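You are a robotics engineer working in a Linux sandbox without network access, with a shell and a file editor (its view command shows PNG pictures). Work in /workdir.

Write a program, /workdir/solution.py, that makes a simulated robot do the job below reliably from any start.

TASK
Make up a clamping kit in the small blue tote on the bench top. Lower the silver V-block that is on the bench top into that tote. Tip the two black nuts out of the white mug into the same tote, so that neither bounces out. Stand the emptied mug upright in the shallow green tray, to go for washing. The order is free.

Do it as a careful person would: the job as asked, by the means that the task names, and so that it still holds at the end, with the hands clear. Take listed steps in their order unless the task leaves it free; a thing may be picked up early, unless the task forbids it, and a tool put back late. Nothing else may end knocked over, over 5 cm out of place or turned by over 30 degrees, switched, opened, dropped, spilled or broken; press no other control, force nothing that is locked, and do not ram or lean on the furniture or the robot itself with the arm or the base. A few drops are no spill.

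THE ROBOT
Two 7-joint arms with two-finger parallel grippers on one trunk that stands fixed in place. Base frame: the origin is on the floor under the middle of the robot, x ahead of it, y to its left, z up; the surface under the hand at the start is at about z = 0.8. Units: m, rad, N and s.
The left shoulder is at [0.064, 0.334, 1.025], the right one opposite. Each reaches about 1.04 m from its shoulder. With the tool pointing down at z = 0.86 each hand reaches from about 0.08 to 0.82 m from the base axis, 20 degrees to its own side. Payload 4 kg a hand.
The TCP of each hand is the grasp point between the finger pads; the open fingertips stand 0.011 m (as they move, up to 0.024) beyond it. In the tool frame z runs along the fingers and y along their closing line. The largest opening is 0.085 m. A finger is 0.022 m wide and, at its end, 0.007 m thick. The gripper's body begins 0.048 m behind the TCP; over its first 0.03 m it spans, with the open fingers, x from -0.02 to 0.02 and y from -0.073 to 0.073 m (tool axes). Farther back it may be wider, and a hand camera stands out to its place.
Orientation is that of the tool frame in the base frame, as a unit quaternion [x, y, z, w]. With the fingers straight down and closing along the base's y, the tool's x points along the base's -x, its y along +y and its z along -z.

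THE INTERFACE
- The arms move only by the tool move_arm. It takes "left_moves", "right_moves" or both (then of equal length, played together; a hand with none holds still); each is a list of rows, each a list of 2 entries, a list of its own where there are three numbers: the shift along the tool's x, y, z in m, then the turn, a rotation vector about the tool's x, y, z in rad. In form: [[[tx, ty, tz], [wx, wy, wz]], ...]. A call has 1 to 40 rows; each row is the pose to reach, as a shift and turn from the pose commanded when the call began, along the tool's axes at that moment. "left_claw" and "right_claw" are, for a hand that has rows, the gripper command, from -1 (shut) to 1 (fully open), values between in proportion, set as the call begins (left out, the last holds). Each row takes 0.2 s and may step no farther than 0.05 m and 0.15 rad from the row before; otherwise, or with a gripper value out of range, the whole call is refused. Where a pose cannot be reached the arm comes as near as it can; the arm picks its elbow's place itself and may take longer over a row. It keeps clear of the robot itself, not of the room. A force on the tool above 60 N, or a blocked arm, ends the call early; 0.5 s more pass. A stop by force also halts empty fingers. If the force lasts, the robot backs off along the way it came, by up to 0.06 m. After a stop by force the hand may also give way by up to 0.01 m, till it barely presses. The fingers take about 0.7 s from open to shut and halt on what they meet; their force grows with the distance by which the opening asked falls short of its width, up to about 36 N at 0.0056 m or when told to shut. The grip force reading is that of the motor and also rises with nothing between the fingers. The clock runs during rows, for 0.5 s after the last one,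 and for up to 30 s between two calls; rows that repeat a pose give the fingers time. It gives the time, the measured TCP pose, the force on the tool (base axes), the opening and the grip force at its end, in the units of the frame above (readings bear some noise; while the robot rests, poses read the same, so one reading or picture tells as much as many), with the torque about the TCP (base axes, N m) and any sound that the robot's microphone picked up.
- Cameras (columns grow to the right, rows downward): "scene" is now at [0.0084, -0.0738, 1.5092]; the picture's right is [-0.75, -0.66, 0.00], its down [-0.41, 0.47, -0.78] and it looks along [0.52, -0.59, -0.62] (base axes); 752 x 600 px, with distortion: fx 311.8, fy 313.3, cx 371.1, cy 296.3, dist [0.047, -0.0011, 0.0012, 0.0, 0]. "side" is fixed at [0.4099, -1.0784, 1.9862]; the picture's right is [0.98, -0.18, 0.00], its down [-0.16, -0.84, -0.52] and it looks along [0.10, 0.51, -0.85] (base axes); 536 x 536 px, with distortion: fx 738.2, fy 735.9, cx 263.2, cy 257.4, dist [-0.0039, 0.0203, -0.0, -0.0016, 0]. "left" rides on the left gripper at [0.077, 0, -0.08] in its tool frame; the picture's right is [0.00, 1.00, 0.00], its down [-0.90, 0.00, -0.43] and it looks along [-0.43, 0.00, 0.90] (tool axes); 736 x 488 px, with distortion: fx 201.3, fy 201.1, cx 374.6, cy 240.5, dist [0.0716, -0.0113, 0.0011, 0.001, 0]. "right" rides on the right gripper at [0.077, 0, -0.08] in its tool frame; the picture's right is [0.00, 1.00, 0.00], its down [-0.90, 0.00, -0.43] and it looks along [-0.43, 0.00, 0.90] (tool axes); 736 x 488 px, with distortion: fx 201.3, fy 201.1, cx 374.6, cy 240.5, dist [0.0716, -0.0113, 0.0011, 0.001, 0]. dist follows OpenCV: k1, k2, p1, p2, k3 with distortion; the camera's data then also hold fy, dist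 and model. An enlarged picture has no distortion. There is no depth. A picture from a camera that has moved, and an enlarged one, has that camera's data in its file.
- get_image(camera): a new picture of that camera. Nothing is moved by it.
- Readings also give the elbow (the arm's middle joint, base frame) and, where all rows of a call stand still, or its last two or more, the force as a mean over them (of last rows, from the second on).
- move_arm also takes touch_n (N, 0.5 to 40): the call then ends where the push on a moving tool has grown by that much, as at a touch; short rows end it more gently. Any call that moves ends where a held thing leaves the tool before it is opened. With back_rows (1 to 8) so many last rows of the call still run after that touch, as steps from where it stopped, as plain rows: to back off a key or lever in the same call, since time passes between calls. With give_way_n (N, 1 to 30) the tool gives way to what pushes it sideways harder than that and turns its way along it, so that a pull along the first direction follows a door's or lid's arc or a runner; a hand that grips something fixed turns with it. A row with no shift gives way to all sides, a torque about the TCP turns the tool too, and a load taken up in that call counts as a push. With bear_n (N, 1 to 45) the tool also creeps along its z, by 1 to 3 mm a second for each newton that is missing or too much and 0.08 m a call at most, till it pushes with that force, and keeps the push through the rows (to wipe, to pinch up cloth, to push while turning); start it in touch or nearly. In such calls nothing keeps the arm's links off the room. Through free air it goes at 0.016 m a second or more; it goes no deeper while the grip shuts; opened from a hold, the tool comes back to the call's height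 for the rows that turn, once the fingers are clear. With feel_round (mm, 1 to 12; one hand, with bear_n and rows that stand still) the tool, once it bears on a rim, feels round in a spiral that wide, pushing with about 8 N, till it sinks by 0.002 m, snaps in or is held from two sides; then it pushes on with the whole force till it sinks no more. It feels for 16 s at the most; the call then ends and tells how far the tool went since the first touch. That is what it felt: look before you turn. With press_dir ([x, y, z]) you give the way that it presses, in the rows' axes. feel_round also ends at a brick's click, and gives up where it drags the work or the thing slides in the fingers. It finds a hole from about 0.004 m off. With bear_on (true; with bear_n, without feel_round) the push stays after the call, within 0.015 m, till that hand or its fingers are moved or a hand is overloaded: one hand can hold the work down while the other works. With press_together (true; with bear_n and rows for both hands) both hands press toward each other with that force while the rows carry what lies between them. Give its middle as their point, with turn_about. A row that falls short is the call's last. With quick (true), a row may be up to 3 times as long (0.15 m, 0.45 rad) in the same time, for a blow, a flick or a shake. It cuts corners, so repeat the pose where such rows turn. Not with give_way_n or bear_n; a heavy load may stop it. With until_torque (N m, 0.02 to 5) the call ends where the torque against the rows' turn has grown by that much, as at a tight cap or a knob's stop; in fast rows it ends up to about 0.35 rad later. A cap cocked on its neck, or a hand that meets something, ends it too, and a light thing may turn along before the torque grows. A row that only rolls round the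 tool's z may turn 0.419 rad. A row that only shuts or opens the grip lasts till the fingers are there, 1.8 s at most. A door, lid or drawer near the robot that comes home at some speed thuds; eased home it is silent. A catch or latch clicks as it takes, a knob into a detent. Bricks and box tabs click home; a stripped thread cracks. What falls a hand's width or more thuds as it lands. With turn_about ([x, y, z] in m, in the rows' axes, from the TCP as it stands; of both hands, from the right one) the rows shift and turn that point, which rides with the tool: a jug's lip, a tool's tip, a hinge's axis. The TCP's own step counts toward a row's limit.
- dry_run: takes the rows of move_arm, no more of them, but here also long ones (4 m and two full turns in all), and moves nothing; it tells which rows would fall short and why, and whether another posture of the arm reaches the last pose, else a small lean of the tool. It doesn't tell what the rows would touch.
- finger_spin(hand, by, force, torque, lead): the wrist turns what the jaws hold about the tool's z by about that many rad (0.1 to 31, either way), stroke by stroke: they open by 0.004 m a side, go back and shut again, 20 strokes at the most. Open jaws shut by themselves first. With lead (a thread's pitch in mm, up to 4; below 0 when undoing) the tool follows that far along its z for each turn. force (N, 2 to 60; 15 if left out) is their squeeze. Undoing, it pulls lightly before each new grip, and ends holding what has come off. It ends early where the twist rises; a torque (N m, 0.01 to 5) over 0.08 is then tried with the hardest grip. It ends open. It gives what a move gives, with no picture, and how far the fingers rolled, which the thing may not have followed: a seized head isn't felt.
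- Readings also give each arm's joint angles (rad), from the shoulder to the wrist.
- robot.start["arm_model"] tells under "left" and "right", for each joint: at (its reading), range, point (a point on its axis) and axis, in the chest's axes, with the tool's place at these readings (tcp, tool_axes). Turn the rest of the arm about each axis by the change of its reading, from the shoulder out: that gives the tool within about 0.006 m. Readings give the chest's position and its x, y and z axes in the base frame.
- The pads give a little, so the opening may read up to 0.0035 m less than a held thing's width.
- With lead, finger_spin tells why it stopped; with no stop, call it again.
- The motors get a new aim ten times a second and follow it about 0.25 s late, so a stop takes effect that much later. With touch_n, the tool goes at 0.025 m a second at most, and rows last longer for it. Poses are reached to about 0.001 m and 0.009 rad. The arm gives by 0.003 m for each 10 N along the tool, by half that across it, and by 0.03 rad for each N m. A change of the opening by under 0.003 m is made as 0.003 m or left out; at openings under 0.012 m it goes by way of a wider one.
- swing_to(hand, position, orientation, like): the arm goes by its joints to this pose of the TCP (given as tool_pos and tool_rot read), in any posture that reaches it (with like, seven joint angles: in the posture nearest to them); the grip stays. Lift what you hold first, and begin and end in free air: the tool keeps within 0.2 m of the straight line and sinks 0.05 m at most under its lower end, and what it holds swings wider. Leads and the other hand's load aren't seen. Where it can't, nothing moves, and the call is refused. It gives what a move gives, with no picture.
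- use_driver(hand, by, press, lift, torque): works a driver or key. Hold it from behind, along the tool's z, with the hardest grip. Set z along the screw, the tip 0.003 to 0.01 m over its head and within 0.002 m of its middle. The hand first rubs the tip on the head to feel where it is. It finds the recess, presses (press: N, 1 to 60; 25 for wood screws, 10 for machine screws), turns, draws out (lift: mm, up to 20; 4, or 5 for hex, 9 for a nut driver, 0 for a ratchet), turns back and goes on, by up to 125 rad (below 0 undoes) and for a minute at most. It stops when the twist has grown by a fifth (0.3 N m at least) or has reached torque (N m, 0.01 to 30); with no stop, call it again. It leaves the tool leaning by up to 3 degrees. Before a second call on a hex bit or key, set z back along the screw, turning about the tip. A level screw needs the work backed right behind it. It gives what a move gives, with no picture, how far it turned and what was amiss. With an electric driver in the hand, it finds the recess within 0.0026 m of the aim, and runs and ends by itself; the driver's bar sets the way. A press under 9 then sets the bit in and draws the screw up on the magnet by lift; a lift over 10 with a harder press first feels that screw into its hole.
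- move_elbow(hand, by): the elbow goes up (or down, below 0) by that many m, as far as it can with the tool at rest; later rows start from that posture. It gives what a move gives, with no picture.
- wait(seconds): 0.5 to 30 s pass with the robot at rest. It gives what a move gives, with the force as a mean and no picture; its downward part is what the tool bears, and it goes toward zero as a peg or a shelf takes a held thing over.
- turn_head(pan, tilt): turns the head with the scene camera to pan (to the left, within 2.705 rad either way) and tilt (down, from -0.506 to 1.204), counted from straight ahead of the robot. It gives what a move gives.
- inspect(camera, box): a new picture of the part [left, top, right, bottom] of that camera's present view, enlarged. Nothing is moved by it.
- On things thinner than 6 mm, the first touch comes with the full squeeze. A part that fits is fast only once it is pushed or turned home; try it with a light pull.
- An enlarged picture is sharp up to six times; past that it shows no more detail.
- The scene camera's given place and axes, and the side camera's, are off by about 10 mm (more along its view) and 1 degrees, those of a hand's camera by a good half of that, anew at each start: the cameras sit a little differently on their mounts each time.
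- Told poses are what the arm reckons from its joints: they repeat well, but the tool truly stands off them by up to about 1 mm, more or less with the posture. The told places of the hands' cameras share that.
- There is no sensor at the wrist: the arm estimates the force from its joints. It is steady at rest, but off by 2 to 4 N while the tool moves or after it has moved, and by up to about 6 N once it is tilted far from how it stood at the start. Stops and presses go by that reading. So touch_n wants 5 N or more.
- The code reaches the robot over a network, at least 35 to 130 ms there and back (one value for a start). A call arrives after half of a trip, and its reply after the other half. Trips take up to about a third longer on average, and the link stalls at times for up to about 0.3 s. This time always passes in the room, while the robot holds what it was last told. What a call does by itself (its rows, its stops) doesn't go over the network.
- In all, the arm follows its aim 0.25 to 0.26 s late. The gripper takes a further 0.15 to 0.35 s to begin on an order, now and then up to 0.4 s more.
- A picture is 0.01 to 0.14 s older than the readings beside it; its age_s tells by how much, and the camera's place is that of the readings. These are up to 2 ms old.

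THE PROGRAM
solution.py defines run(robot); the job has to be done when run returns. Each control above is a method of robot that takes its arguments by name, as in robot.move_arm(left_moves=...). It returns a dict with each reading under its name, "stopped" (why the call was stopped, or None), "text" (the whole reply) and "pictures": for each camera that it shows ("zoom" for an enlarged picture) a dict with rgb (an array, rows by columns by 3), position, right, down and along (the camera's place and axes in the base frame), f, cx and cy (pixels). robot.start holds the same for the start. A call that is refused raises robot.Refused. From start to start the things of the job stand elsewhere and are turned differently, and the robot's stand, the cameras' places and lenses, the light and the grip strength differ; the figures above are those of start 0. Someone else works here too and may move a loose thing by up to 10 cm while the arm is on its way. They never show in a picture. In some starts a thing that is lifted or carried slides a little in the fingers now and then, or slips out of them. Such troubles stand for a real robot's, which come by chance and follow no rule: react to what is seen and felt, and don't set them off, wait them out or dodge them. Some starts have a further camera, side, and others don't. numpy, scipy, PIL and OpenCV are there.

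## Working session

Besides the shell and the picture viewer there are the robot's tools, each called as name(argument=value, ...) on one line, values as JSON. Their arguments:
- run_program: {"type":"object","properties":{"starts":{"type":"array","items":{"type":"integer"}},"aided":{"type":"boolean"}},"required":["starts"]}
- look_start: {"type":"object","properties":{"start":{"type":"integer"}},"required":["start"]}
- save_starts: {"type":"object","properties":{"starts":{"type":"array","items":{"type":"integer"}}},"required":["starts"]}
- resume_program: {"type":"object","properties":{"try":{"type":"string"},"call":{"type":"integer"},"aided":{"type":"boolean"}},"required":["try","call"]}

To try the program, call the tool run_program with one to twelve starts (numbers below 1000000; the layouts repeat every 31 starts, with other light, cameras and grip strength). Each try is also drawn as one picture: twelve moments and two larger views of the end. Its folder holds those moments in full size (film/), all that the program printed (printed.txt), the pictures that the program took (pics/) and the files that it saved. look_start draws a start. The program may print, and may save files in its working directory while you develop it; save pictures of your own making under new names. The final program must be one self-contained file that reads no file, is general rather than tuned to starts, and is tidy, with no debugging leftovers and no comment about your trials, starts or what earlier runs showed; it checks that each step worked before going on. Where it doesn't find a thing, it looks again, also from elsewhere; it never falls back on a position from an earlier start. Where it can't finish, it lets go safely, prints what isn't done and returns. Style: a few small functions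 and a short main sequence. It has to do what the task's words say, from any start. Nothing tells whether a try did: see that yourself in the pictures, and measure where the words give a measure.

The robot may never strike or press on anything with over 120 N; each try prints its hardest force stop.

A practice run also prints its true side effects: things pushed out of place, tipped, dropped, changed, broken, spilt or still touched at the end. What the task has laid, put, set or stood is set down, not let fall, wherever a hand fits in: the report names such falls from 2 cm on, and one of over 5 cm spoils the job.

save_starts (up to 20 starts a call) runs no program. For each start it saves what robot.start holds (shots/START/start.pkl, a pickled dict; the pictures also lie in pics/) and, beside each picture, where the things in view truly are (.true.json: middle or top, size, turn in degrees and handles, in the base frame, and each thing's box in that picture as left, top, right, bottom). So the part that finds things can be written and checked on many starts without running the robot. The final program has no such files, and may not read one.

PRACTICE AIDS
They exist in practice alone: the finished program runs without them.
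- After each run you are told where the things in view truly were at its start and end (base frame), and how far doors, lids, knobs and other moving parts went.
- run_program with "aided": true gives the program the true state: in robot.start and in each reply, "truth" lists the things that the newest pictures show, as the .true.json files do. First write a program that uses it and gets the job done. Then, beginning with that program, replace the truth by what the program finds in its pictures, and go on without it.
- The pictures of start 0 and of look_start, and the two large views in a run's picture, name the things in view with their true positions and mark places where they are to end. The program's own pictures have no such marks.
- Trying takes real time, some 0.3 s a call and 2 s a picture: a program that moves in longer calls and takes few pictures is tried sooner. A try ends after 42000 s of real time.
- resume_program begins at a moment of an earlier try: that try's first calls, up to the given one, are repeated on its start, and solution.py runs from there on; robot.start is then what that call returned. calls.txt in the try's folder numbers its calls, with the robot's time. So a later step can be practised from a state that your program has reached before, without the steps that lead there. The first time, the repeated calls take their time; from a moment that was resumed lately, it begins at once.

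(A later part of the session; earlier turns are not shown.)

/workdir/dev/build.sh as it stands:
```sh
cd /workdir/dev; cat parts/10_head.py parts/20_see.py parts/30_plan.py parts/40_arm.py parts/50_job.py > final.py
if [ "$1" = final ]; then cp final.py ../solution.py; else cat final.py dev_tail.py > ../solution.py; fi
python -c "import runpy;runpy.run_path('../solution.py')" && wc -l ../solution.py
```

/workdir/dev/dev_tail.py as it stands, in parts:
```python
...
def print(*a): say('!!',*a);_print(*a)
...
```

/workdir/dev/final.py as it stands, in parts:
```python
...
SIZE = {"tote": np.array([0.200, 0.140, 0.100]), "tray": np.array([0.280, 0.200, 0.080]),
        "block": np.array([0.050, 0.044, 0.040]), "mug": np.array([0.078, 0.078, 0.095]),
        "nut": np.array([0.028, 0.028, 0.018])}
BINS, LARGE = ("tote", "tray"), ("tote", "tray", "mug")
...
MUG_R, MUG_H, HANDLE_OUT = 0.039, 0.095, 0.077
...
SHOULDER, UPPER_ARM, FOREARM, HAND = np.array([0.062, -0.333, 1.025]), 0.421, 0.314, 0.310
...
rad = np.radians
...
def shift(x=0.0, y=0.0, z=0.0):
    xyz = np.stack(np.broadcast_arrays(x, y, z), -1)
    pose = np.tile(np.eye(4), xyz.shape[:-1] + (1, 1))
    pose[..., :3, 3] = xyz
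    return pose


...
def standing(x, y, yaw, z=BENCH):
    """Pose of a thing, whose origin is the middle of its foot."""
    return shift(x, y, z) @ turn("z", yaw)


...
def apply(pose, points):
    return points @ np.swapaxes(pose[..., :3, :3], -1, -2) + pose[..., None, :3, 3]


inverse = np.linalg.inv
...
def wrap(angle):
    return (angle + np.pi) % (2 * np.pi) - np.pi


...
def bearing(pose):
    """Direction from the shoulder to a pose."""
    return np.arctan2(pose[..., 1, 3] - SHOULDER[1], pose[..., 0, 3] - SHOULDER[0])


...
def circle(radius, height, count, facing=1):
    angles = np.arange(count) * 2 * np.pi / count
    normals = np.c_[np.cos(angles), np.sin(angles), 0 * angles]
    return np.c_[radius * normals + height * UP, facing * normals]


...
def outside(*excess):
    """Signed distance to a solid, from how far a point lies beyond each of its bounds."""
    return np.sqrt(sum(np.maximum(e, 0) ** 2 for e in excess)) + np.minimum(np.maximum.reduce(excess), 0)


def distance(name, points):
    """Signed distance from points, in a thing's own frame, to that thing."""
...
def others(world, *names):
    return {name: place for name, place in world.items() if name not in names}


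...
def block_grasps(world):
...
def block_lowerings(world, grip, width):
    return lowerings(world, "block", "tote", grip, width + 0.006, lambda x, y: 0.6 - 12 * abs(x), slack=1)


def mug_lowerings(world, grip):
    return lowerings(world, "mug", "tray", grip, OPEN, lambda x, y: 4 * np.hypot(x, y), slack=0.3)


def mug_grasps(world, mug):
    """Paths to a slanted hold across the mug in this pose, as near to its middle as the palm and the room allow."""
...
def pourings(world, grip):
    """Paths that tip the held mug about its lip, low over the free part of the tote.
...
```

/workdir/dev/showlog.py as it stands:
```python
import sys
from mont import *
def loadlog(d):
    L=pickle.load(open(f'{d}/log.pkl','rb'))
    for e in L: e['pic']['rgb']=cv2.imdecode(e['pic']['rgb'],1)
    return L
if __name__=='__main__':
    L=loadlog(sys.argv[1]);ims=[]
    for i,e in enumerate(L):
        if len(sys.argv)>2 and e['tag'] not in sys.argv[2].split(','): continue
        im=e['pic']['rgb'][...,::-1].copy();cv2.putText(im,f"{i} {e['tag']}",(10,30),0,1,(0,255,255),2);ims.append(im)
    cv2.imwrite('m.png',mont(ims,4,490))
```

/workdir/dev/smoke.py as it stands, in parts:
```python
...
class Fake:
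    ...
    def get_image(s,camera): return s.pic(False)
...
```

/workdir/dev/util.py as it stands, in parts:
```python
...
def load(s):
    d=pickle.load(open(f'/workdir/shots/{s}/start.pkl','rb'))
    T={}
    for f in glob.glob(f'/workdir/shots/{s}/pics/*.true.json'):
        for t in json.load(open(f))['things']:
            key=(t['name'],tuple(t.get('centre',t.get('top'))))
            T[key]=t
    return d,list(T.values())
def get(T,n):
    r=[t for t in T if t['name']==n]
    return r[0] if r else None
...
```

```bash
cd /workdir/dev && cat blind.py && cat cmp.py && ls && cat dev_tail.py && cat resume_head.py
```

```text
"""Ideal arm, no vision. python blind.py unwind(0/1) starts..."""
import sys,time
from util import *
exec(open('final.py').read())
UNW=int(sys.argv[1]);OUT=[];W=[]
class Fake:
    class Refused(Exception): pass
    def __init__(s,d):
        s.start=d;s.r=dict(d);s.r.update(stopped=None,text='');s.arm=Arm(s);s.arm.reading=s.r;s.low=9;s.lim=9
    def put(s,p): s.r['right_tool_pos']=p[:3,3].tolist();s.r['right_tool_rot']=Rotation.from_matrix(p[:3,:3]).as_quat().tolist()
    def ik(s,q,p):
        for _ in range(2):
            t,pts,ax=s.arm.links(q);J=np.vstack([np.cross(ax,t[:3,3]-pts).T,ax.T]);q=q+J.T@np.linalg.solve(J@J.T+1e-4*np.eye(6),np.r_[p[:3,3]-t[:3,3],to_vector(p@inverse(t))[3:]])
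        return q,pts[3,2],min(*q-s.arm.limits[0],*s.arm.limits[1]-q)
    def swing_to(s,hand,position,orientation,like):
        if hand=='right' and OUT and not is_near(s.arm.pose,HOME,.01,.1): OUT.append('swing %.2f z%.2f'%(np.linalg.norm((s.arm.pose-HOME)[:3,3]),s.arm.pose[2,3]))
        if hand=='right': s.put(HOME);s.r['right_joint angles']=s.ik(np.array([-0.073,-0.316,0.19,1.859,-0.091,1.0,0.29]),HOME)[0]
        return dict(s.r)
    def dry_run(s,right_moves):
        p0=s.arm.pose;q=np.array(s.r['right_joint angles'])
        for p in filled(p0,[p0@from_vector(np.ravel(r)) for r in right_moves],.03,.1):
            q,e,l=s.ik(q,p)
            if l<-.15: return dict(text='fall short')
        return dict(text='')
    def move_arm(s,right_moves,right_claw=None,touch_n=None):
        p0=s.arm.pose;q=np.array(s.r['right_joint angles']);s.r['stopped']=None;a=W[0].arm
        for row in right_moves:
            p=p0@from_vector(np.ravel(row));q,e,l=s.ik(q,p);s.low=min(s.low,e);s.lim=min(s.lim,l);s.put(p)
            if touch_n==7 and (p@a.grip)[2,3]<.83 and apply(p@a.grip,thing_balls(a.held)[:,:3])[:,2].min()<0.806+(.005 if a.held=='mug' else .002): s.r['stopped']='touch';break
        s.r['right_joint angles']=q
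        if right_claw is not None: s.r['right_width']=(right_claw+1)/2*OPEN if right_claw>-1 else 0.047 if s.r['right_width']<.07 else .078
        return dict(s.r)
def survey(s):
    for p in OVERVIEWS: s.arm.approach([p[None]],s.world)
    s.world=dict(WORLD);b=s.world.pop('block')
    for spot in (("tray", -0.8), ("mug", 1.2, rad(20)), ("mug", -1.2, rad(20)), ("tote", 0.8)): s.go_over(*spot)
    s.world['block']=b;s.shapes['mug']='mug'
Scene.survey=survey;Scene.sight=lambda s,n:True;Scene.wide_view=lambda s:None;Scene.glance=lambda *a:None
Scene.check_held_mug=lambda s:False
def both(s): s.go_over('tote',0);return True
Scene.shows_both_nuts=both
if not UNW: Arm.unwind=lambda *a:None
_t=Worker.travel
def travel(s,paths,target,*a,**k):
    r=s.arm.robot;r.low=r.lim=9;o=_t(s,paths,target,*a,**k);p=s.arm.pose;q=s.arm.reading['right_joint angles']
    gap=1e3*clearance(np.array([*s.trail]),s.arm.body,{k:v for k,v in s.scene.world.items() if s.arm.held or k!=target}).min()
    OUT.append('%s/%s e%.2f l%.1f q3 %.1f g%.0f'%('%.0f'%np.degrees(wrap(np.arctan2(p[1,2],p[0,2])-bearing(p))),'%.0f'%np.degrees(np.arccos(-p[2,2])),r.low,r.lim,q[2],gap));return o
Worker.travel=travel
_i=Worker.__init__
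def init(s,r): _i(s,r);W[:]=[s]
Worker.__init__=init
_print=print
def print(*a): OUT.append('!!'+' '.join(map(str,a)))
for st in map(int,sys.argv[2:]):
    d,T=load(st);WORLD={}
    for k,n in dict(block='vee block',tote='small parts tote',mug='mug',tray='finished parts tote').items():
        t=get(T,n);c=np.array(t.get('centre',t.get('top')));a=rad(t['yaw'])
        if k=='mug': c=c-0.019*np.array([np.cos(a),np.sin(a),0]);ma=a;mc=c
        WORLD[k]=standing(c[0],c[1],a)
    n=ma+np.pi/2;WORLD['wall']=standing(mc[0]+.44*np.cos(n),mc[1]+.44*np.sin(n),n)
    OUT.clear();t0=time.process_time();run(Fake(d));_print(st,'%.0fs'%(time.process_time()-t0),' | '.join(OUT),flush=True)
import sys,re
for f in sys.argv[1:]:
    print(f)
    for l in open(f):
        st,t,r=l.split(' ',2);P=r.strip().split(' | ');o=[]
        for p in P:
            m=re.match(r'(\S+) e(\S+) l(\S+) q3 (\S+) g(\S+)',p)
            if not m: o.append(p[:28])
            elif float(m[2])<1.125 or float(m[3])<.05 or float(m[5])<4: o.append(f'{P.index(p)}:{m[1]} e{m[2]} l{m[3]} g{m[5]}')
        print(f'  {st}({t})',*o,end=';')
    print()
a.txt
aided_main.py
b.txt
benches.pkl
blind.py
build.sh
cmp.py
dev_tail.py
drop_hook.py
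e1.py
e2.py
e3.py
e4.py
e5.py
e6.py
ed.py
exp_main.py
final.py
g1.py
g2.py
g3.py
m.png
m1.png
m2.png
mont.py
mounts.pkl
p1.py
p2.py
p3.py
p4.py
p5.py
p6.py
parts
parts_v1
parts_v2
parts_v3
pics.py
r1.py
rep.sh
resume_head.py
showlog.py
smoke.py
t1.py
t10.py
t11.py
t2.py
t3.py
t4.py
t4b.py
t5.py
t6.py
t7.py
t8.py
t9.py
totes.pkl
tumbled.pkl
util.py
v0.py
v1.py
v2.py
v3.py
v4.py
v5.py
v6.py
v7.py


import pickle, time, traceback
LOG=[];OUT=[];T={};NAMES=dict(block='vee block',tote='small parts tote',mug='mug',tray='finished parts tote');TAG=['start']
def say(*a): OUT.append(' '.join(str(x) for x in a))
def _pack(p):
    q=dict(p);q['rgb']=cv2.imencode('.png',p['rgb'])[1];return q
def _take(r):
    tr=r.get('truth') or []
    if isinstance(tr,dict): tr=tr['things']
    for k,n in NAMES.items():
        for t in tr:
            if t['name']==n and 'tilt' in t:
                c=np.array(t['centre']);a=rad(t['yaw'])
                if k=='mug': c=c-0.019*np.array([np.cos(a),np.sin(a),0])
                if c[2]<0.87 or k in BINS:
                    p=standing(c[0],c[1],a)
                    if k in T and np.abs(p-T[k])[:2,3].max()>0.003: say('   ~~',k,'moved by',((p-T[k])[:2,3]*1e3).round(),'tilt',t['tilt'])
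                    T[k]=p
                else: T.pop(k,None)
    return tr
def _err(k,a):
    if k not in T: return f'{k}({a[0,3]:.3f},{a[1,3]:.3f},{np.degrees(yaw_of(a)):.0f})'
    d=(a-T[k])[:2,3]*1e3;n=1 if k=='mug' else 2
    return f'{k}[{d[0]:.1f},{d[1]:.1f},{np.degrees(wrap(n*(yaw_of(a)-yaw_of(T[k])))/n):.1f}]'
class Spy:
    def __init__(s,r): s.r=r;s.start=r.start;s.Refused=r.Refused;s.last=r.start
    def __getattr__(s,n):
        def f(**k):
            r=getattr(s.r,n)(**k)
            if 'clock' in r: s.last=r
            if n in('get_image','inspect'):
                tr=_take(r);LOG.append(dict(tag=TAG[0],pic=_pack(r['pictures']['right' if n=='get_image' else 'zoom']),pose=W[0].arm.pose,truth=tr,width=W[0].arm.width,held=W[0].arm.held,grip=W[0].arm.grip,world=dict(W[0].scene.world),mount=W[0].scene.eye.mount))
            if n=='move_arm':
                LOW[0]=min(LOW[0],r['right_elbow'][2])
                for l in r['text'].split('\n'):
                    if 'leant' in l: say('!!',l)
                h=[l for l in r['text'].split('\n') if l.startswith('heard')]
                if r['stopped'] or h: say('    .',str(r['stopped'])[15:75],h,'w',r['right_width'],'F',r['right_ft_force'],'z %.3f'%r['right_tool_pos'][2])
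            return r
        return f
W=[];FITS=[];LOW=[9]
def _wrap(cls,name,after=None,tag=False):
    old=getattr(cls,name)
    def f(self,*a,**k):
        if tag: TAG[0]=name+' '+' '.join(x for x in a if isinstance(x,str))
        if tag==2: say('>',TAG[0],'t %.0f cpu %.0f'%(self.arm.reading['clock'],time.process_time()))
        out=old(self,*a,**k)
        if after: after(self,out,*a,**k)
        return out
    setattr(cls,name,f)
def _deg(p): return 'az%.0f lean%.0f roll%.0f'%(np.degrees(wrap(np.arctan2(p[1,2],p[0,2])-bearing(p))),np.degrees(np.arccos(-p[2,2])),np.degrees(np.arcsin(p[2,1])))
_wrap(Eye,'refit',lambda s,o,v,n,p,**k:n!='held mug' and FITS.append('%.2f/%.2f'%(o[2],o[1])))
def _sight(s,o,v,n): LOG[-1]['tag']=n;say('  #%d'%(len(LOG)-1),'ok' if o else 'NO',_err(n,s.world[n]),*FITS,'nuts' if s.nuts_in_mug and n=='mug' else '');FITS.clear()
_wrap(Scene,'recognise',_sight)
_wrap(Eye,'is_gone',lambda s,o,v,n,p:o and say('  #%d GONE'%(len(LOG)-1),_err(n,p)))
_wrap(Scene,'survey',lambda s,o:say('  survey',*[_err(k,p) for k,p in s.world.items()],'mount',(to_vector(s.eye.mount)*1e3).round(1)),2)
def _held(s,o):
    p=s.arm.pose@s.arm.grip;t=[t for t in LOG[-1]['truth'] if t['name']=='mug']
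    say('  #%d held tilt %.0f'%(len(LOG)-1,np.degrees(np.arccos(p[2,2].clip(-1,1)))),'depth %.0f'%(1e3*(MUG_H-inverse(s.arm.grip)[2,3])),'nuts' if o else 'empty',*([t[0]['tilt'],((apply(p,np.array([[.019,0,.0475]]))[0]-t[0]['centre'])*1e3).round()] if t else []))
_wrap(Scene,'check_held_mug',_held,1)
_wrap(Eye,'count_nuts',lambda s,o,*a:say('  #%d count'%(len(LOG)-1),o))
_wrap(Scene,'locate',None,2)
_wrap(Scene,'spot_nut',lambda s,o,*a:say('  #%d spot'%(len(LOG)-1),o,s.world['nut'][:3,3].round(3),[t['centre'] for t in LOG[-1]['truth'] if t['name'].endswith(' nut')]),1)
for _n in('pick','set_down','pour','recover','put_back'): _wrap(Worker,_n,None,2)
_wrap(Worker,'travel',lambda s,o,paths,target,*a,**k:say('  end',_deg(s.arm.pose),'q',*['%.1f'%q for q in s.arm.reading['right_joint angles']],'touch' if o else '','foot %.4f'%(s.arm.pose@s.arm.grip)[2,3] if s.arm.held else '','gap %.0f'%(1e3*clearance(np.array([*s.trail,s.arm.pose]),s.arm.body,{k:v for k,v in s.scene.world.items() if s.arm.held or k!=target}).min())))
_wrap(Arm,'set_opening',lambda s,o,w:w==0 and say('  width',s.width,'force',s.reading['right_finger_force']))
def _can(s,o,way,path):
    e=s.ease([*way,*path])
    if e<.15 or not o: say('  can' if o else '  cannot','way' if way else 'here','%.2f'%e)
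_wrap(Arm,'can_follow',_can)
def _fol(s,o,keys,**k):
    m=(s.pose-keys[-1])[:3,3]*1e3
    if np.linalg.norm(m)>5 and not s.reading['stopped']: say('  miss',m.round(),'z %.3f'%s.pose[2,3],'F',s.reading['right_ft_force'],[l[:150] for l in s.reading['text'].split('\n') if 'short' in l])
_wrap(Arm,'follow',_fol)
_sw=Arm.swing
def _swing(s,hand,*a):
    far=np.linalg.norm((s.pose-HOME)[:3,3]);q=s.reading['right_joint angles'];_sw(s,hand,*a)
    if hand=='right' and (s.reading['stopped'] or far>.02 and LOG): say('  swing from %.2f'%far,q,s.reading['stopped'])
Arm.swing=_swing
_wrap(Worker,'__init__',lambda s,o,r:W.append(s))
_print=print
def print(*a): say('!!',*a);_print(*a)
_run=run
def run(robot):
    spy=Spy(robot);_take(robot.start)
    try: _run(spy)
    except Exception: say(traceback.format_exc());_print(traceback.format_exc()[-300:])
    finally:
        say('END t',spy.last['clock'],'cpu %.0f'%time.process_time(),'pics',len(LOG),'elbow %.2f'%LOW[0])
        pickle.dump(LOG,open('log.pkl','wb'));open('out.txt','w').write('\n'.join(OUT)+'\n')

def restore(robot, logdir, index, model_from=20):
    """dev only: a Worker in the state of a logged picture"""
    e=pickle.load(open(f'/workdir/runs/{logdir}/log.pkl','rb'))[index]
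    d=pickle.load(open(f'/workdir/shots/{model_from}/start.pkl','rb'))
    spy=Spy(robot);spy.start=dict(robot.wait(seconds=0.5));spy.last=spy.start
    spy.start.update(arm_model=d['arm_model'],pictures=robot.get_image(camera='right')['pictures'])
    w=Worker(spy);w.scene.world=dict(e['world']);w.scene.eye.mount=e['mount']
    if e['held']: w.arm.hold(e['held'],e['grip'])
    return w,e
def finish(w):
    say('END t',w.arm.reading['clock'],'cpu %.0f'%time.process_time(),'pics',len(LOG))
    pickle.dump(LOG,open('log.pkl','wb'));open('out.txt','w').write('\n'.join(OUT)+'\n')
def go_on(w,*steps):
    try:
        for step,n in steps: say('STEP',step.__name__,persist(w,step,n))
    except Exception: say(traceback.format_exc())
    finish(w)
```

```bash
cd /workdir/runs && for d in 033_*; do echo $d; cat $d/printed.txt | cut -c1-100; done; sed -n 60,148p 033_start207/calls.txt | tr '\n' ';'
```

```text
033_start200
033_start201
033_start202
stow_block: the block seemed to have been moved
033_start203
stow_block: the block slipped out of the fingers
stow_block: the block slipped out of the fingers
033_start204
stow_block: the block seemed to have been moved
stow_block: the block slipped out of the fingers
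033_start205
empty_and_stand_mug: the mug slipped out of the fingers
033_start206
stow_block: stopped in row 3 (right hand): the force on the tool changed by as much as was asked; th
stow_block: found no way that the arm can reach
stow_block: found no way that the arm can reach
stow_block: found no way that the arm can reach
stow_block: found no way that the arm can reach
Not done: the V-block in the tote.
033_start207
empty_and_stand_mug: stopped in row 6 (right hand): the force on the tool changed by as much as was 
empty_and_stand_mug: the tray seemed to have been moved
033_start208
stow_block: the block seemed to have been moved
stow_block: the block slipped out of the fingers
stow_block: the block slipped out of the fingers
033_start209
stow_block: the block seemed to have been moved
60 99.2 s dry_run;61 100.5 s move_arm;62 100.5 s inspect;63 100.7 s get_image;64 100.9 s dry_run;65 103.1 s move_arm;66 103.2 s inspect;67 103.3 s get_image;68 103.5 s dry_run;69 105.7 s move_arm;70 108.6 s swing_to;71 110.4 s move_arm;72 111.3 s dry_run;73 115.2 s move_arm;74 115.3 s dry_run;75 115.4 s get_image;76 118.5 s move_arm;77 118.6 s get_image;78 120.1 s move_arm;79 121.7 s move_arm;80 121.8 s get_image;81 123.3 s move_arm;82 124.7 s move_arm;83 126.5 s move_arm;84 130.9 s move_arm;85 131.0 s get_image;86 151.0 s dry_run;87 157.4 s move_arm;88 157.6 s dry_run;89 157.7 s get_image;90 159.8 s move_arm;91 161.1 s move_arm;92 161.2 s dry_run;93 166.1 s move_arm;94 166.2 s get_image;95 166.4 s get_image;96 172.6 s dry_run;97 175.6 s move_arm;98 175.7 s dry_run;99 175.8 s get_image;100 177.9 s move_arm;101 178.0 s get_image;102 179.7 s move_arm;103 179.8 s dry_run;104 183.6 s move_arm;105 183.7 s get_image;106 184.2 s get_image;107 191.6 s dry_run;108 196.3 s move_arm;109 196.4 s dry_run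;110 196.5 s get_image;111 198.6 s move_arm;112 198.7 s get_image;113 200.3 s move_arm;114 201.9 s move_arm;115 203.5 s move_arm;116 205.2 s move_arm;117 206.7 s move_arm;118 214.1 s move_arm;119 214.2 s get_image;120 215.0 s dry_run;121 215.8 s move_arm;122 215.9 s get_image;123 216.1 s get_image;124 218.3 s dry_run;125 221.5 s move_arm;126 221.6 s dry_run;127 221.7 s get_image;128 223.6 s move_arm;129 224.8 s move_arm;130 224.9 s get_image;131 226.1 s move_arm;132 227.3 s move_arm;133 228.6 s move_arm;134 229.7 s move_arm;135 230.8 s move_arm;136 232.0 s move_arm;137 233.6 s move_arm;138 236.2 s move_arm;139 236.3 s dry_run;140 238.7 s move_arm;141 238.8 s inspect;142 239.0 s get_image;143 239.2 s dry_run;144 241.8 s move_arm;145 241.8 s inspect;146 242.1 s dry_run;147 245.0 s move_arm;148 246.5 s swing_to;
```

View /workdir/runs/033_start207/film.png

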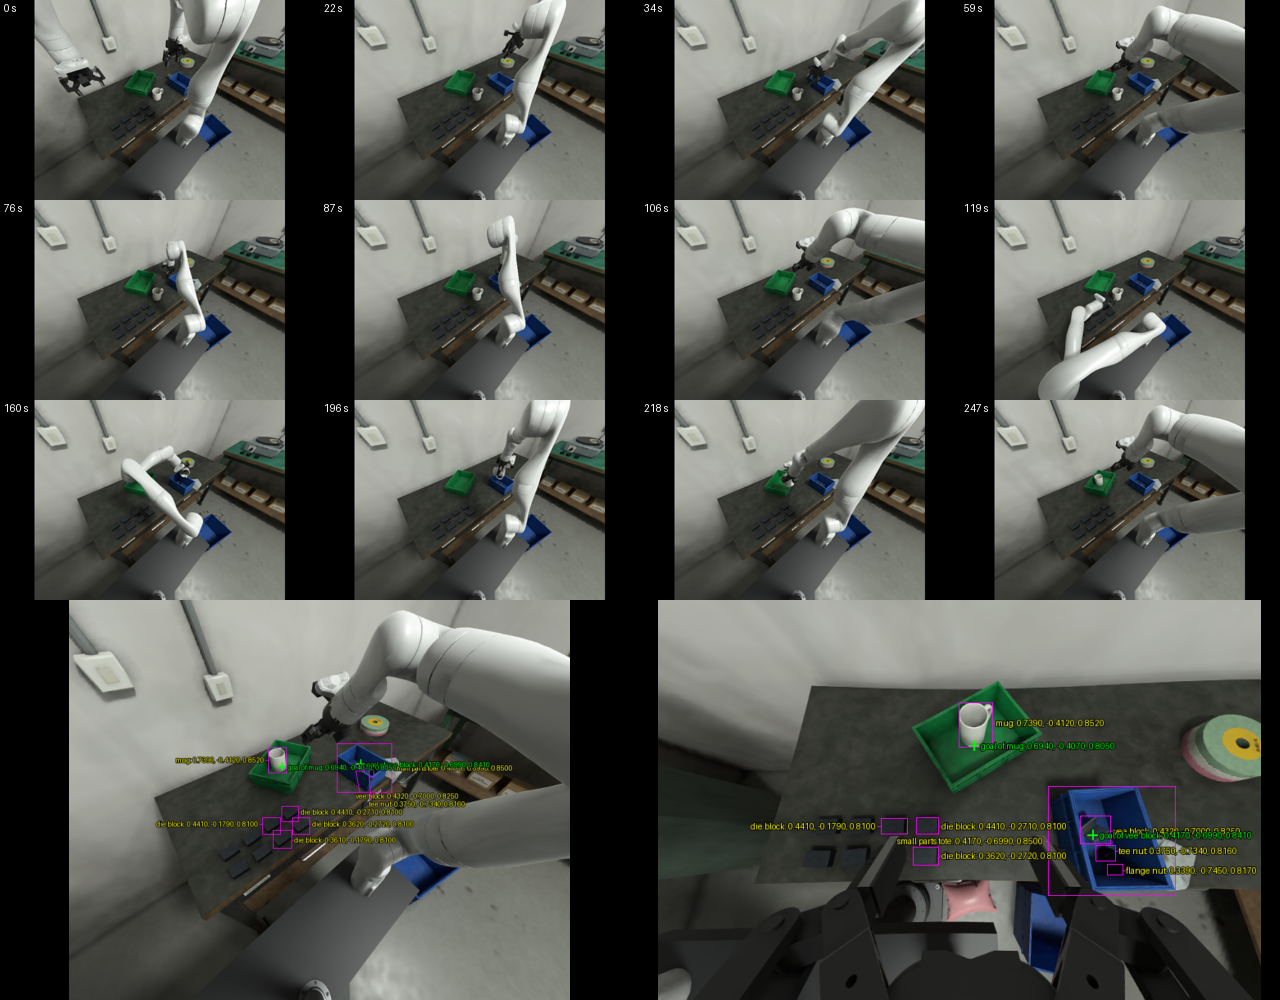

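```bash
cd /workdir/dev && sh build.sh && cat rep.sh && cat util.py && cat pics.py
```

```text
1309 ../solution.py
cd /workdir/runs
for d in "$@"; do echo "== $d"; python - $d <<'P'
import sys,re
o=[]
for l in open(sys.argv[1]+'/out.txt'):
    l=l.strip()
    m=re.match(r'#\d+ ok \w+\[(.*?),(.*?),(.*?)\] (\S+) (\S+)( nuts)?$',l)
    if m and max(abs(float(m[1])),abs(float(m[2])))<3 and abs(float(m[3]))<6 and max(float(x.split('/')[0])/max(.01,float(x.split('/')[1])) for x in(m[4],m[5]))>0.74: continue
    if re.match(r'#\d+ ok \w+\(',l) and len(l.split())<7 and max(float(x.split('/')[0])/max(.01,float(x.split('/')[1])) for x in l.split()[3:5])>0.74: continue
    if re.match(r'#\d+ NO (tote|tray)\S+ (\S+)/\2 ',l): continue
    if l.startswith('> ') and 'recover' not in l: continue
    if 'changed by as much' in l: l='T'+l[l.rfind(' z'):]
    if 'heard' in l and 'right hand' not in l: l=l[l.index('heard')+7:].split("']")[0]
    o.append(re.sub(r'\s+',' ',l))
print(' | '.join(o))
P
done
import pickle, json, glob, numpy as np, cv2
def load(s):
    d=pickle.load(open(f'/workdir/shots/{s}/start.pkl','rb'))
    T={}
    for f in glob.glob(f'/workdir/shots/{s}/pics/*.true.json'):
        for t in json.load(open(f))['things']:
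            key=(t['name'],tuple(t.get('centre',t.get('top'))))
            T[key]=t
    return d,list(T.values())
def get(T,n):
    r=[t for t in T if t['name']==n]
    return r[0] if r else None
def project(p,P):
    d=P-p['position'];z=d@p['along'];z=np.where(z>1e-3,z,np.nan);x=d@p['right']/z;y=d@p['down']/z
    if 'dist' in p:
        k1,k2,p1,p2,k3=p['dist'];r2=np.minimum(x*x+y*y,5);k=1+k1*r2+k2*r2*r2+k3*r2**3
        x,y=x*k+2*p1*x*y+p2*(r2+2*x*x),y*k+p1*(r2+2*y*y)+2*p2*x*y
    return np.stack([p['cx']+p['f']*x,p['cy']+p.get('fy',p['f'])*y],-1)
def top(p,z,x0=0.1,x1=1.3,y0=-1.3,y1=0.7,res=0.0025):
    X,Y=np.meshgrid(np.arange(x1,x0,-res),np.arange(y1,y0,-res),indexing='ij')
    uv=np.nan_to_num(project(p,np.dstack([X,Y,X*0+z])),nan=-9).astype(np.float32)
    return cv2.remap(p['rgb'],uv[...,0],uv[...,1],cv2.INTER_LINEAR)
def ray(p,u,v):
    K=np.array([[p['f'],0,p['cx']],[0,p.get('fy',p['f']),p['cy']],[0,0,1]])
    x,y=cv2.undistortPoints(np.array([[[u,v]]],float),K,p.get('dist',np.zeros(5)))[0,0]
    d=p['along']+x*p['right']+y*p['down'];return p['position'],d/np.linalg.norm(d)
def tri(rs):
    A=sum(np.eye(3)-np.outer(d,d) for o,d in rs);b=sum((np.eye(3)-np.outer(d,d))@o for o,d in rs);return np.linalg.solve(A,b)
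"""python pics.py RUN:idx,idx ... -> m.png with the world's outlines drawn"""
import sys
from showlog import *
exec(open('final.py').read())
def rebuild(e,hide=True):
    eye=Eye();eye.mount=e['mount'];v=View(e['pic'])
    body=loaded_hand(e['width'],e['held'],e['grip']) if e['held'] else hand_balls(e['width'])
    return eye,(eye.hide_hand(v,body) if hide else v)
import os;FALLEN=os.environ.get('F')
def draw(eye,v,w):
    im=v.lens['rgb'].copy();h=np.isnan(v.colours[...,0]);im[h]=im[h]//4*3;im[h,0]+=30
    for k,p in w.items():
        if k=='wall': continue
        if k=='mug' and FALLEN: k='fallen mug'
        seen,found,rays=eye.trace(v,k,p,SHAPES[k].cell+.001)
        c=apply(eye.relative(v,p),SHAPES[k].outline[:,:3])
        for q,z,s,f in zip(pixels(v.lens,c),c[:,2],seen,found):
            if abs(q).max()<2000 and z>0: cv2.circle(im,tuple(int(t) for t in q*8),14,(255,255,0) if f else (255,0,0) if s else (0,255,255),-1,cv2.LINE_AA,3)
    return im[...,::-1].copy()
if __name__=='__main__':
    ims=[]
    for a in sys.argv[1:]:
        d,idx=a.split(':');L=loadlog('../runs/'+d)
        for i in eval('['+idx+']'):
            e=L[i];im=draw(*rebuild(e),e['world']);cv2.putText(im,f"{d[4:]} #{i} {e['tag']}",(10,24),0,.8,(0,255,255),2);ims.append(im)
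    cv2.imwrite('m.png',mont(ims,3,640))
```

run_program(starts=[207], aided=true)

```text
start 207: the program ran to its end; ended at 197 s after 130 calls; force stops 0; side effects: none; picture: runs/034_start207/film.png
truly, at the start (base frame, m): vee block middle [0.599, -0.714, 0.82], turned 20.0 degrees; small parts tote middle [0.418, -0.699, 0.85], turned 3.0 degrees; mug middle [0.46, -0.438, 0.847], turned -90.0 degrees; tee nut middle [0.46, -0.436, 0.816], turned -90.0 degrees; flange nut middle [0.46, -0.404, 0.815], turned -90.0 degrees; finished parts tote top [0.694, -0.407, 0.805], turned -58.0 degrees; die block middle [0.44, -0.002, 0.81], turned -88.0 degrees; die block middle [0.44, -0.09, 0.81], turned -88.0 degrees; die block middle [0.36, -0.001, 0.81], turned -93.0 degrees; die block middle [0.361, -0.091, 0.81], turned -89.0 degrees; die block middle [0.441, -0.179, 0.81], turned -89.0 degrees; die block middle [0.361, -0.179, 0.81], turned -90.0 degrees; die block middle [0.362, -0.272, 0.81], turned -91.0 degrees; die block middle [0.441, -0.271, 0.81], turned -86.0 degrees
truly, at the end (base frame, m): vee block middle [0.407, -0.694, 0.825], turned -59.0 degrees; small parts tote middle [0.418, -0.699, 0.85], turned 4.0 degrees; mug middle [0.747, -0.439, 0.852], turned -47.0 degrees; tee nut middle [0.47, -0.648, 0.816], turned 124.0 degrees; flange nut middle [0.502, -0.745, 0.813], turned 29.0 degrees; finished parts tote top [0.694, -0.407, 0.805], turned -58.0 degrees; die block middle [0.362, -0.272, 0.81], turned -91.0 degrees; die block middle [0.441, -0.271, 0.81], turned -86.0 degrees; die block middle [0.361, -0.179, 0.81], turned -90.0 degrees; die block middle [0.441, -0.179, 0.81], turned -89.0 degrees
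truly, parts that move: grinding room bench first drawer slides from 0 (shut) to 372 (open) mm: 0 at the start, 0 to 0 on the way, 0 at the end; grinding room bench second drawer slides from 0 (shut) to 372 (open) mm: 0 at the start, 0 to 0 on the way, 0 at the end
```

```bash
cd /workdir/dev && ls ../runs | tail -3 && cat > ../solution.py <<'E'
def run(robot):
    print(robot.start["text"][:1500])
    robot.get_image(camera="scene")
    robot.get_image(camera="right")
E
```

```text
033_start208
033_start209
034_start207
```

resume_program(try="033_start207", call=90)

```text
start 207: the program ran to its end; ended at 160 s after 2 calls; force stops 0; side effects: mug1 tipped; mug1 is still touched; picture: runs/035_start207/film.png
truly, at the start (base frame, m): vee block middle [0.599, -0.714, 0.82], turned 20.0 degrees; small parts tote middle [0.418, -0.699, 0.85], turned 3.0 degrees; mug middle [0.46, -0.438, 0.847], turned -90.0 degrees; tee nut middle [0.46, -0.436, 0.816], turned -90.0 degrees; flange nut middle [0.46, -0.404, 0.815], turned -90.0 degrees; finished parts tote top [0.694, -0.407, 0.805], turned -58.0 degrees; die block middle [0.44, -0.002, 0.81], turned -88.0 degrees; die block middle [0.44, -0.09, 0.81], turned -88.0 degrees; die block middle [0.36, -0.001, 0.81], turned -93.0 degrees; die block middle [0.361, -0.091, 0.81], turned -89.0 degrees; die block middle [0.441, -0.179, 0.81], turned -89.0 degrees; die block middle [0.361, -0.179, 0.81], turned -90.0 degrees; die block middle [0.362, -0.272, 0.81], turned -91.0 degrees; die block middle [0.441, -0.271, 0.81], turned -86.0 degrees
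truly, at the end (base frame, m): vee block middle [0.432, -0.7, 0.825], turned -54.0 degrees; small parts tote middle [0.418, -0.699, 0.85], turned 3.0 degrees; mug middle [0.44, -0.75, 0.951], turned -135.0 degrees; tee nut middle [0.464, -0.768, 0.949], turned -130.0 degrees; flange nut middle [0.466, -0.745, 0.948], turned -40.0 degrees; finished parts tote top [0.694, -0.407, 0.805], turned -58.0 degrees; grey rag middle [0.363, -0.853, 0.807], its own corners [[0.399, -0.802, 0.801], [0.423, -0.88, 0.809], [0.381, -0.958, 0.801], [0.287, -0.815, 0.761]], 62% lying open; grinding room bench second drawer middle [0.496, -1.002, 0.671], slid to 0.0 (shut 0.0, open 0.372); grinding wheel middle [0.66, -1.1, 0.84], turned -10.0 degrees; finished parts tote middle [0.694, -0.407, 0.84], turned -58.0 degrees; grinding wheel middle [0.66, -1.1, 0.824], turned -50.0 degrees; grinding wheel middle [0.66, -1.1, 0.808], turned -90.0 degrees
truly, parts that move: grinding room bench first drawer slides from 0 (shut) to 372 (open) mm: 0 at the start, 0 to 0 on the way, 0 at the end; grinding room bench second drawer slides from 0 (shut) to 372 (open) mm: 0 at the start, 0 to 0 on the way, 0 at the end
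clock: 159.8
left_tool_pos: [0.2699, 0.3597, 1.2002]
left_tool_rot: [1.0, 0.001, 0.0, 0.0]
left_ft_force: [-0.9, 1.3, -1.2]
left_ft_torque: [0.0, -0.09, 0.03]
left_width: 0.0851
left_finger_force: 0.0
left_joint angles: [-0.087, -0.225, 0.04, 1.555, 0.009, 1.81, 0.127]
left_elbow: [-0.0339, 0.327, 1.4349]
right_tool_pos: [0.4448, -0.7402, 0.9689]
right_tool_rot: [0.248, 0.889, -0.383, 0.034]
right_ft_force: [0.9, 1.1, -3.5]
right_ft_torque: [-0.21, 0.33, -0.05]
right_width: 0.0781
right_finger_force: 41.0
right_joint angles: [-2.869, -1.138, -1.538, 1.663, -0.794, 0.836, -2.424]
right_elbow: [0.4272, -0.2152, 1.196]
right joints allow a turn about the tool's z of: [0.873, -6.283]
chest position: [0.0001, -0.0001, 1.0249]
chest axes: [[1.0, 0.0, 0.0], [0.0, 1.0, 0.0001], [0.0, -0.0001, 1.0]]
head pan, tilt: [-0.709, 0.901]
stopped in row 6 (right hand): the force on the tool changed by as much as was asked; the commanded pose now lies on the row's line, as far along as the tool got
```

```bash
cd /workdir/runs/035_start207 && ls pics && python -c "
import cv2,glob,numpy as np
f=sorted(glob.glob('pics/*_scene.png'))[-1];g=sorted(glob.glob('pics/*_right.png'))[-1]
a=cv2.imread(f);b=cv2.imread(g);b=cv2.resize(b,(int(736*600/488),600))
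cv2.imwrite('/workdir/dev/m.png',np.hstack([a,b]))"; python - <<'E'
import pickle,numpy as np
d=pickle.load(open('/workdir/shots/21/start.pkl','rb'));print(np.round(d['arm_model']['right']['range'],2).tolist())
E
```

```text
113_scene.json
113_scene.png
114_right.json
114_right.png
[[-3.05, 3.05], [-2.2, 2.2], [-3.05, 3.05], [0.03, 2.53], [-3.05, 3.05], [-2.04, 2.04], [-3.05, 3.05]]
```

View /workdir/dev/m.png

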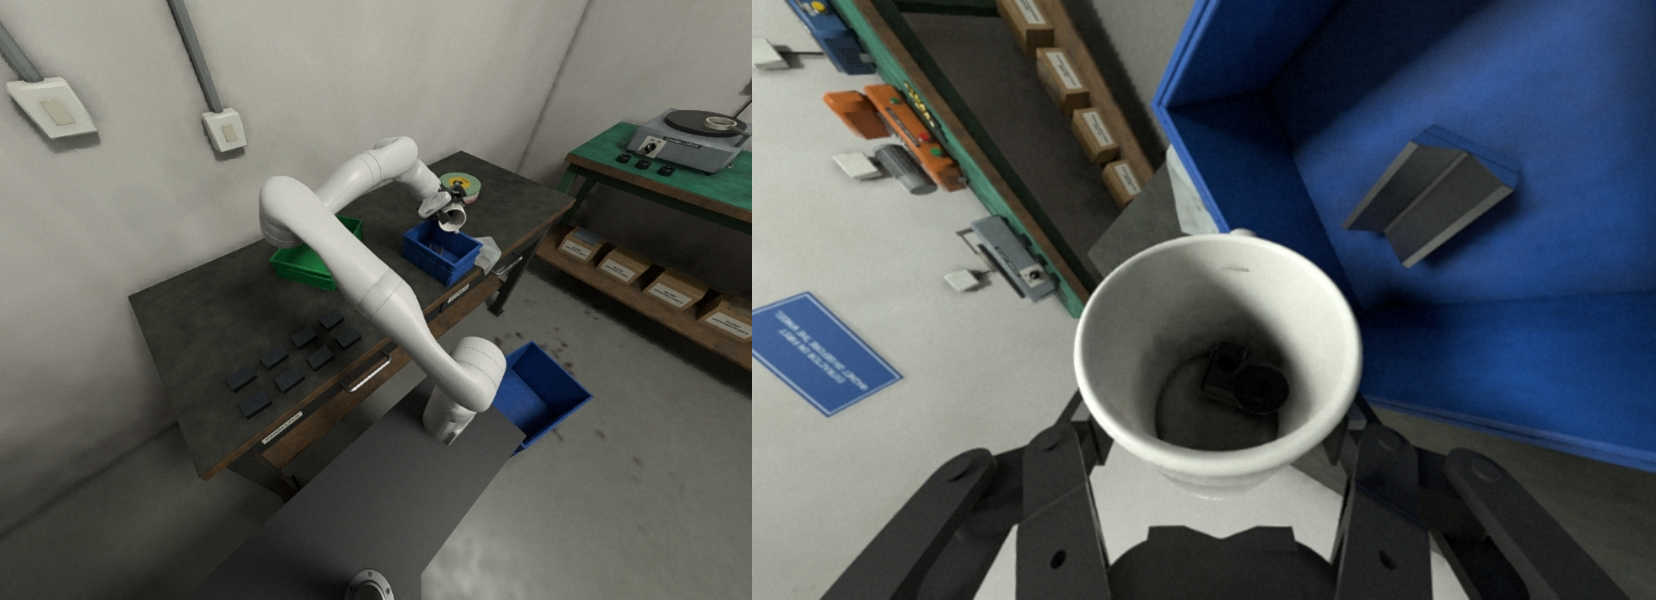

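```bash
cd /workdir/dev && sh build.sh final && cd ../runs && python - <<'E'
import glob,re,numpy as np,os
seen={}
for f in sorted(glob.glob('*/out.txt')):
    st=int(f.split('start')[1].split('/')[0]); L=open(f).read().split('\n')
    if int(f[:3]) in (27,): continue
    seen.setdefault(st,[])
    for i,l in enumerate(L):
        m=re.search(r'~~ (\w+) moved by \[\s*(\S+)\s+(\S+)\s*\] tilt (\S+)',l)
        if m:
            d=np.array([float(m[2]),float(m[3].strip(']'))])
            if np.linalg.norm(d)>30 and not any('slipped' in x for x in L[max(0,i-12):i]) and not(m[1]=='block' and any('> set_down' in x for x in L[:i])) and not (m[1]=='mug' and any('> pour' in x for x in L[:i])):
                e=(m[1],tuple(d))
                if not any(a[0]==e[0] and np.abs(np.array(a[1])-d).max()<6 for a in seen[st]): seen[st].append(e)
print(len(seen),'starts')
for st,v in sorted(seen.items()):
    if v: print(st,st%31,[(n,int(d[0]),int(d[1]),int(np.hypot(*d))) for n,d in v])
E
```

```text
1218 ../solution.py
60 starts
20 20 [('tote', -78, -63, 100)]
66 4 [('block', -38, -15, 40)]
73 11 [('tote', -49, -76, 90)]
74 12 [('block', 33, -46, 56), ('block', 18, -25, 30)]
98 5 [('mug', 24, 24, 33)]
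101 8 [('mug', 32, 40, 51)]
104 11 [('block', -15, -56, 57), ('block', -7, -31, 31), ('mug', -7, 53, 53)]
108 15 [('mug', 20, 44, 48)]
```

```bash
cd /workdir/dev && cat > mc.py <<'E'
"""random co-worker moves, planning only. python mc.py part nparts out"""
import sys,time
from util import *
exec(open('final.py').read())
def layout(st):
    d,T=load(st);W={}
    for k,n in dict(block='vee block',tote='small parts tote',mug='mug',tray='finished parts tote').items():
        t=get(T,n);c=np.array(t.get('centre',t.get('top')));a=rad(t['yaw'])
        if k=='mug': c=c-0.019*np.array([np.cos(a),np.sin(a),0]);ma=a;mc=c
        W[k]=standing(c[0],c[1],a)
    n=ma+np.pi/2;W['wall']=standing(mc[0]+.44*np.cos(n),mc[1]+.44*np.sin(n),n)
    return W
def foot(k):
    if k=='mug': return np.vstack([circle(MUG_R,0,24)[:,:3],[[.077,0,0],[.06,0,0]]])
    l,w,_=SIZE[k]+(0.006 if k in BINS else 0);t=np.linspace(-.5,.5,15)
    return np.array([[a*l,s*w/2,0] for a in t for s in(-1,1)]+[[s*l/2,a*w,0] for a in t for s in(-1,1)])
def gap(W,k):
    g=9
    for o in W:
        if o==k: continue
        for a,b in((k,o),(o,k)):
            if a=='wall': continue
            p=apply(inverse(W[b])@W[a],foot(a))
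            g=min(g,(outside(abs(p[:,0])-SIZE[b][0]/2-.003,abs(p[:,1])-SIZE[b][1]/2-.003) if b in BINS else distance(b,p+[0,0,.01])).min())
    return g
def cases(names,n):
    r=np.random.default_rng(1)
    for st in range(31):
        for k in names:
            for i in range(n):
                for _ in range(200):
                    W=layout(st);a=r.uniform(0,2*np.pi);m=r.uniform(.04,.1);W[k]=shift(m*np.cos(a),m*np.sin(a))@W[k]
                    if gap(W,k)>.002: yield st,k,W,(round(m*np.cos(a)*1e3),round(m*np.sin(a)*1e3));break
if __name__=='__main__':
    part,n=map(int,sys.argv[1:3]);bad=[]
    for i,(st,k,W,mv) in enumerate(cases(['block','tote'],6)):
        if i%n!=part: continue
        res='ok';p=next(block_grasps(W),None)
        if p is None: res='GRASP'
        else:
            res='LOWER';cand=[p]
            for p in itertools.chain(cand,itertools.islice(block_grasps(W),1,3)):
                if next(block_lowerings(others(W,'block'),inverse(p[-1])@W['block'],.047),None) is not None: res='ok';break
        print(i,st,k,mv,res,'gap %.0f'%(1e3*gap(W,'block')),'reach %.2f %.2f'%tuple(np.linalg.norm((W[q][:3,3]-SHOULDER)[:2]) for q in('block','tote')),flush=True)
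        if res!='ok': bad.append((i,st,k,mv,res,W))
    pickle.dump(bad,open(f'bad{part}.pkl','wb'))
E
(OMP_NUM_THREADS=1 python mc.py 0 2 > a.txt & OMP_NUM_THREADS=1 python mc.py 1 2 > b.txt; wait); cat a.txt b.txt | wc -l; cat a.txt b.txt | grep -v " ok " | sort -n
```

```text
372
87 7 block (45, -62) GRASP gap 3 reach 0.81 0.79
240 20 block (97, -21) GRASP gap 120 reach 1.06 0.88
241 20 block (86, 24) GRASP gap 129 reach 1.06 0.88
242 20 block (86, -37) GRASP gap 101 reach 1.05 0.88
243 20 block (-18, -79) GRASP gap 8 reach 0.94 0.88
244 20 block (-14, -73) GRASP gap 15 reach 0.94 0.88
245 20 block (17, -68) GRASP gap 36 reach 0.97 0.88
246 20 tote (7, 45) GRASP gap 42 reach 0.97 0.89
247 20 tote (72, -46) LOWER gap 85 reach 0.97 0.95
248 20 tote (-24, 74) GRASP gap 35 reach 0.97 0.86
250 20 tote (20, 40) GRASP gap 39 reach 0.97 0.90
251 20 tote (39, 20) GRASP gap 45 reach 0.97 0.92
270 22 tote (69, -30) LOWER gap 96 reach 0.73 0.92
288 24 block (-30, 51) GRASP gap 6 reach 0.80 0.76
368 30 tote (78, 5) LOWER gap 116 reach 0.92 0.95
371 30 tote (71, -7) LOWER gap 121 reach 0.92 0.94
```

```bash
cd /workdir/dev && cat > mc2.py <<'E'
from mc import *
bad=sorted(pickle.load(open('bad0.pkl','rb'))+pickle.load(open('bad1.pkl','rb')),key=lambda b:b[0])
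W=layout(20);W['tote']=shift(.027,.075)@W['tote'];bad.append((206,20,'tote',(27,75),'GRASP',W))
_plans=plans
def plans(*a,**k): k['tries']=min(k.get('tries',8),2);return _plans(*a,**k)
import mc;mc.plans=plans
part=int(sys.argv[1])
for i,st,k,mv,res,W in bad[part::2]:
    o=[]
    for a in range(0,360,45):
        V=dict(W);t=bearing(W['tote'])+rad(a);V['tote']=shift(.042*np.cos(t),.042*np.sin(t))@W['tote']
        if gap(V,'tote')<0.002: o.append(f'{a}:x');continue
        p=next(block_grasps(V),None)
        o.append(f'{a}:'+('g' if p is None else 'l' if next(block_lowerings(others(V,'block'),inverse(p[-1])@V['block'],.047),None) is None else 'OK'))
    b=(inverse(W['tote'])@W['block'])
    print(i,st,k,mv,res,'block at %.0f'%np.degrees(wrap(np.arctan2(*(W['block']-W['tote'])[1::-1,3])-bearing(W['tote']))),*o,'near',min(('tote','tray','mug','wall'),key=lambda n:gap({n:W[n],'block':W['block']},'block')),flush=True)
E
(OMP_NUM_THREADS=1 python mc2.py 0 > a.txt & OMP_NUM_THREADS=1 python mc2.py 1 > b.txt; wait); cat a.txt b.txt | sort -n
```

```text
87 7 block (45, -62) GRASP block at 83 0:OK 45:x 90:x 135:x 180:x 225:OK 270:OK 315:OK near tote
206 20 tote (27, 75) GRASP block at 65 0:x 45:x 90:x 135:g 180:g 225:g 270:g 315:g near tote
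240 20 block (97, -21) GRASP block at 43 0:g 45:g 90:g 135:g 180:g 225:g 270:g 315:g near tote
241 20 block (86, 24) GRASP block at 52 0:g 45:g 90:g 135:g 180:g 225:g 270:g 315:g near wall
242 20 block (86, -37) GRASP block at 42 0:g 45:g 90:g 135:g 180:g 225:g 270:g 315:g near tote
243 20 block (-18, -79) GRASP block at 65 0:x 45:x 90:x 135:g 180:g 225:g 270:g 315:g near tote
244 20 block (-14, -73) GRASP block at 64 0:x 45:x 90:x 135:g 180:g 225:OK 270:OK 315:g near tote
245 20 block (17, -68) GRASP block at 53 0:g 45:x 90:g 135:g 180:g 225:OK 270:OK 315:g near tote
246 20 tote (7, 45) GRASP block at 63 0:g 45:x 90:g 135:g 180:OK 225:OK 270:OK 315:g near tote
247 20 tote (72, -46) LOWER block at 92 0:l 45:l 90:l 135:l 180:l 225:l 270:l 315:l near tote
248 20 tote (-24, 74) GRASP block at 44 0:g 45:x 90:g 135:x 180:x 225:OK 270:OK 315:g near tote
250 20 tote (20, 40) GRASP block at 69 0:g 45:x 90:g 135:g 180:OK 225:OK 270:OK 315:g near tote
251 20 tote (39, 20) GRASP block at 78 0:g 45:g 90:g 135:g 180:OK 225:OK 270:l 315:l near tote
270 22 tote (69, -30) LOWER block at 135 0:l 45:l 90:l 135:OK 180:OK 225:OK 270:l 315:l near mug
288 24 block (-30, 51) GRASP block at 99 0:g 45:g 90:g 135:g 180:g 225:g 270:g 315:g near tray
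368 30 tote (78, 5) LOWER block at 105 0:l 45:l 90:l 135:l 180:l 225:l 270:l 315:l near tote
371 30 tote (71, -7) LOWER block at 104 0:l 45:l 90:l 135:l 180:OK 225:l 270:l 315:l near tote
```

```bash
cd /workdir/dev && cp final.py final_v3.py && cat > mc3.py <<'E'
from mc import *
part=int(sys.argv[1]);bad=[]
for i,(st,k,W,mv) in enumerate(cases(['mug','tote','tray'],3)):
    if i%2!=part: continue
    W['block']=W['tote']@standing(.02,0,.5,.005);res='GRASP'
    for p in itertools.islice(mug_grasps(W,W['mug']),3):
        g=inverse(p[-1])@W['mug'];V=others(W,'mug')
        res='POUR' if next(pourings(V,g),None) is None else 'LOWER' if next(mug_lowerings(V,g),None) is None else 'ok'
        if res=='ok': break
    print(i,st,k,mv,res,'gap %.0f'%(1e3*gap(others(W,'block'),'mug')),'reach %.2f %.2f %.2f'%tuple(np.linalg.norm((W[q][:3,3]-SHOULDER)[:2]) for q in('mug','tote','tray')),flush=True)
E
(OMP_NUM_THREADS=1 python mc3.py 0 > a.txt & OMP_NUM_THREADS=1 python mc3.py 1 > b.txt; wait); cat a.txt b.txt | wc -l; cat a.txt b.txt | grep -v " ok " | sort -n
```

```text
279
23 2 tote (17, 76) GRASP gap 18 reach 0.57 0.44 0.73
```

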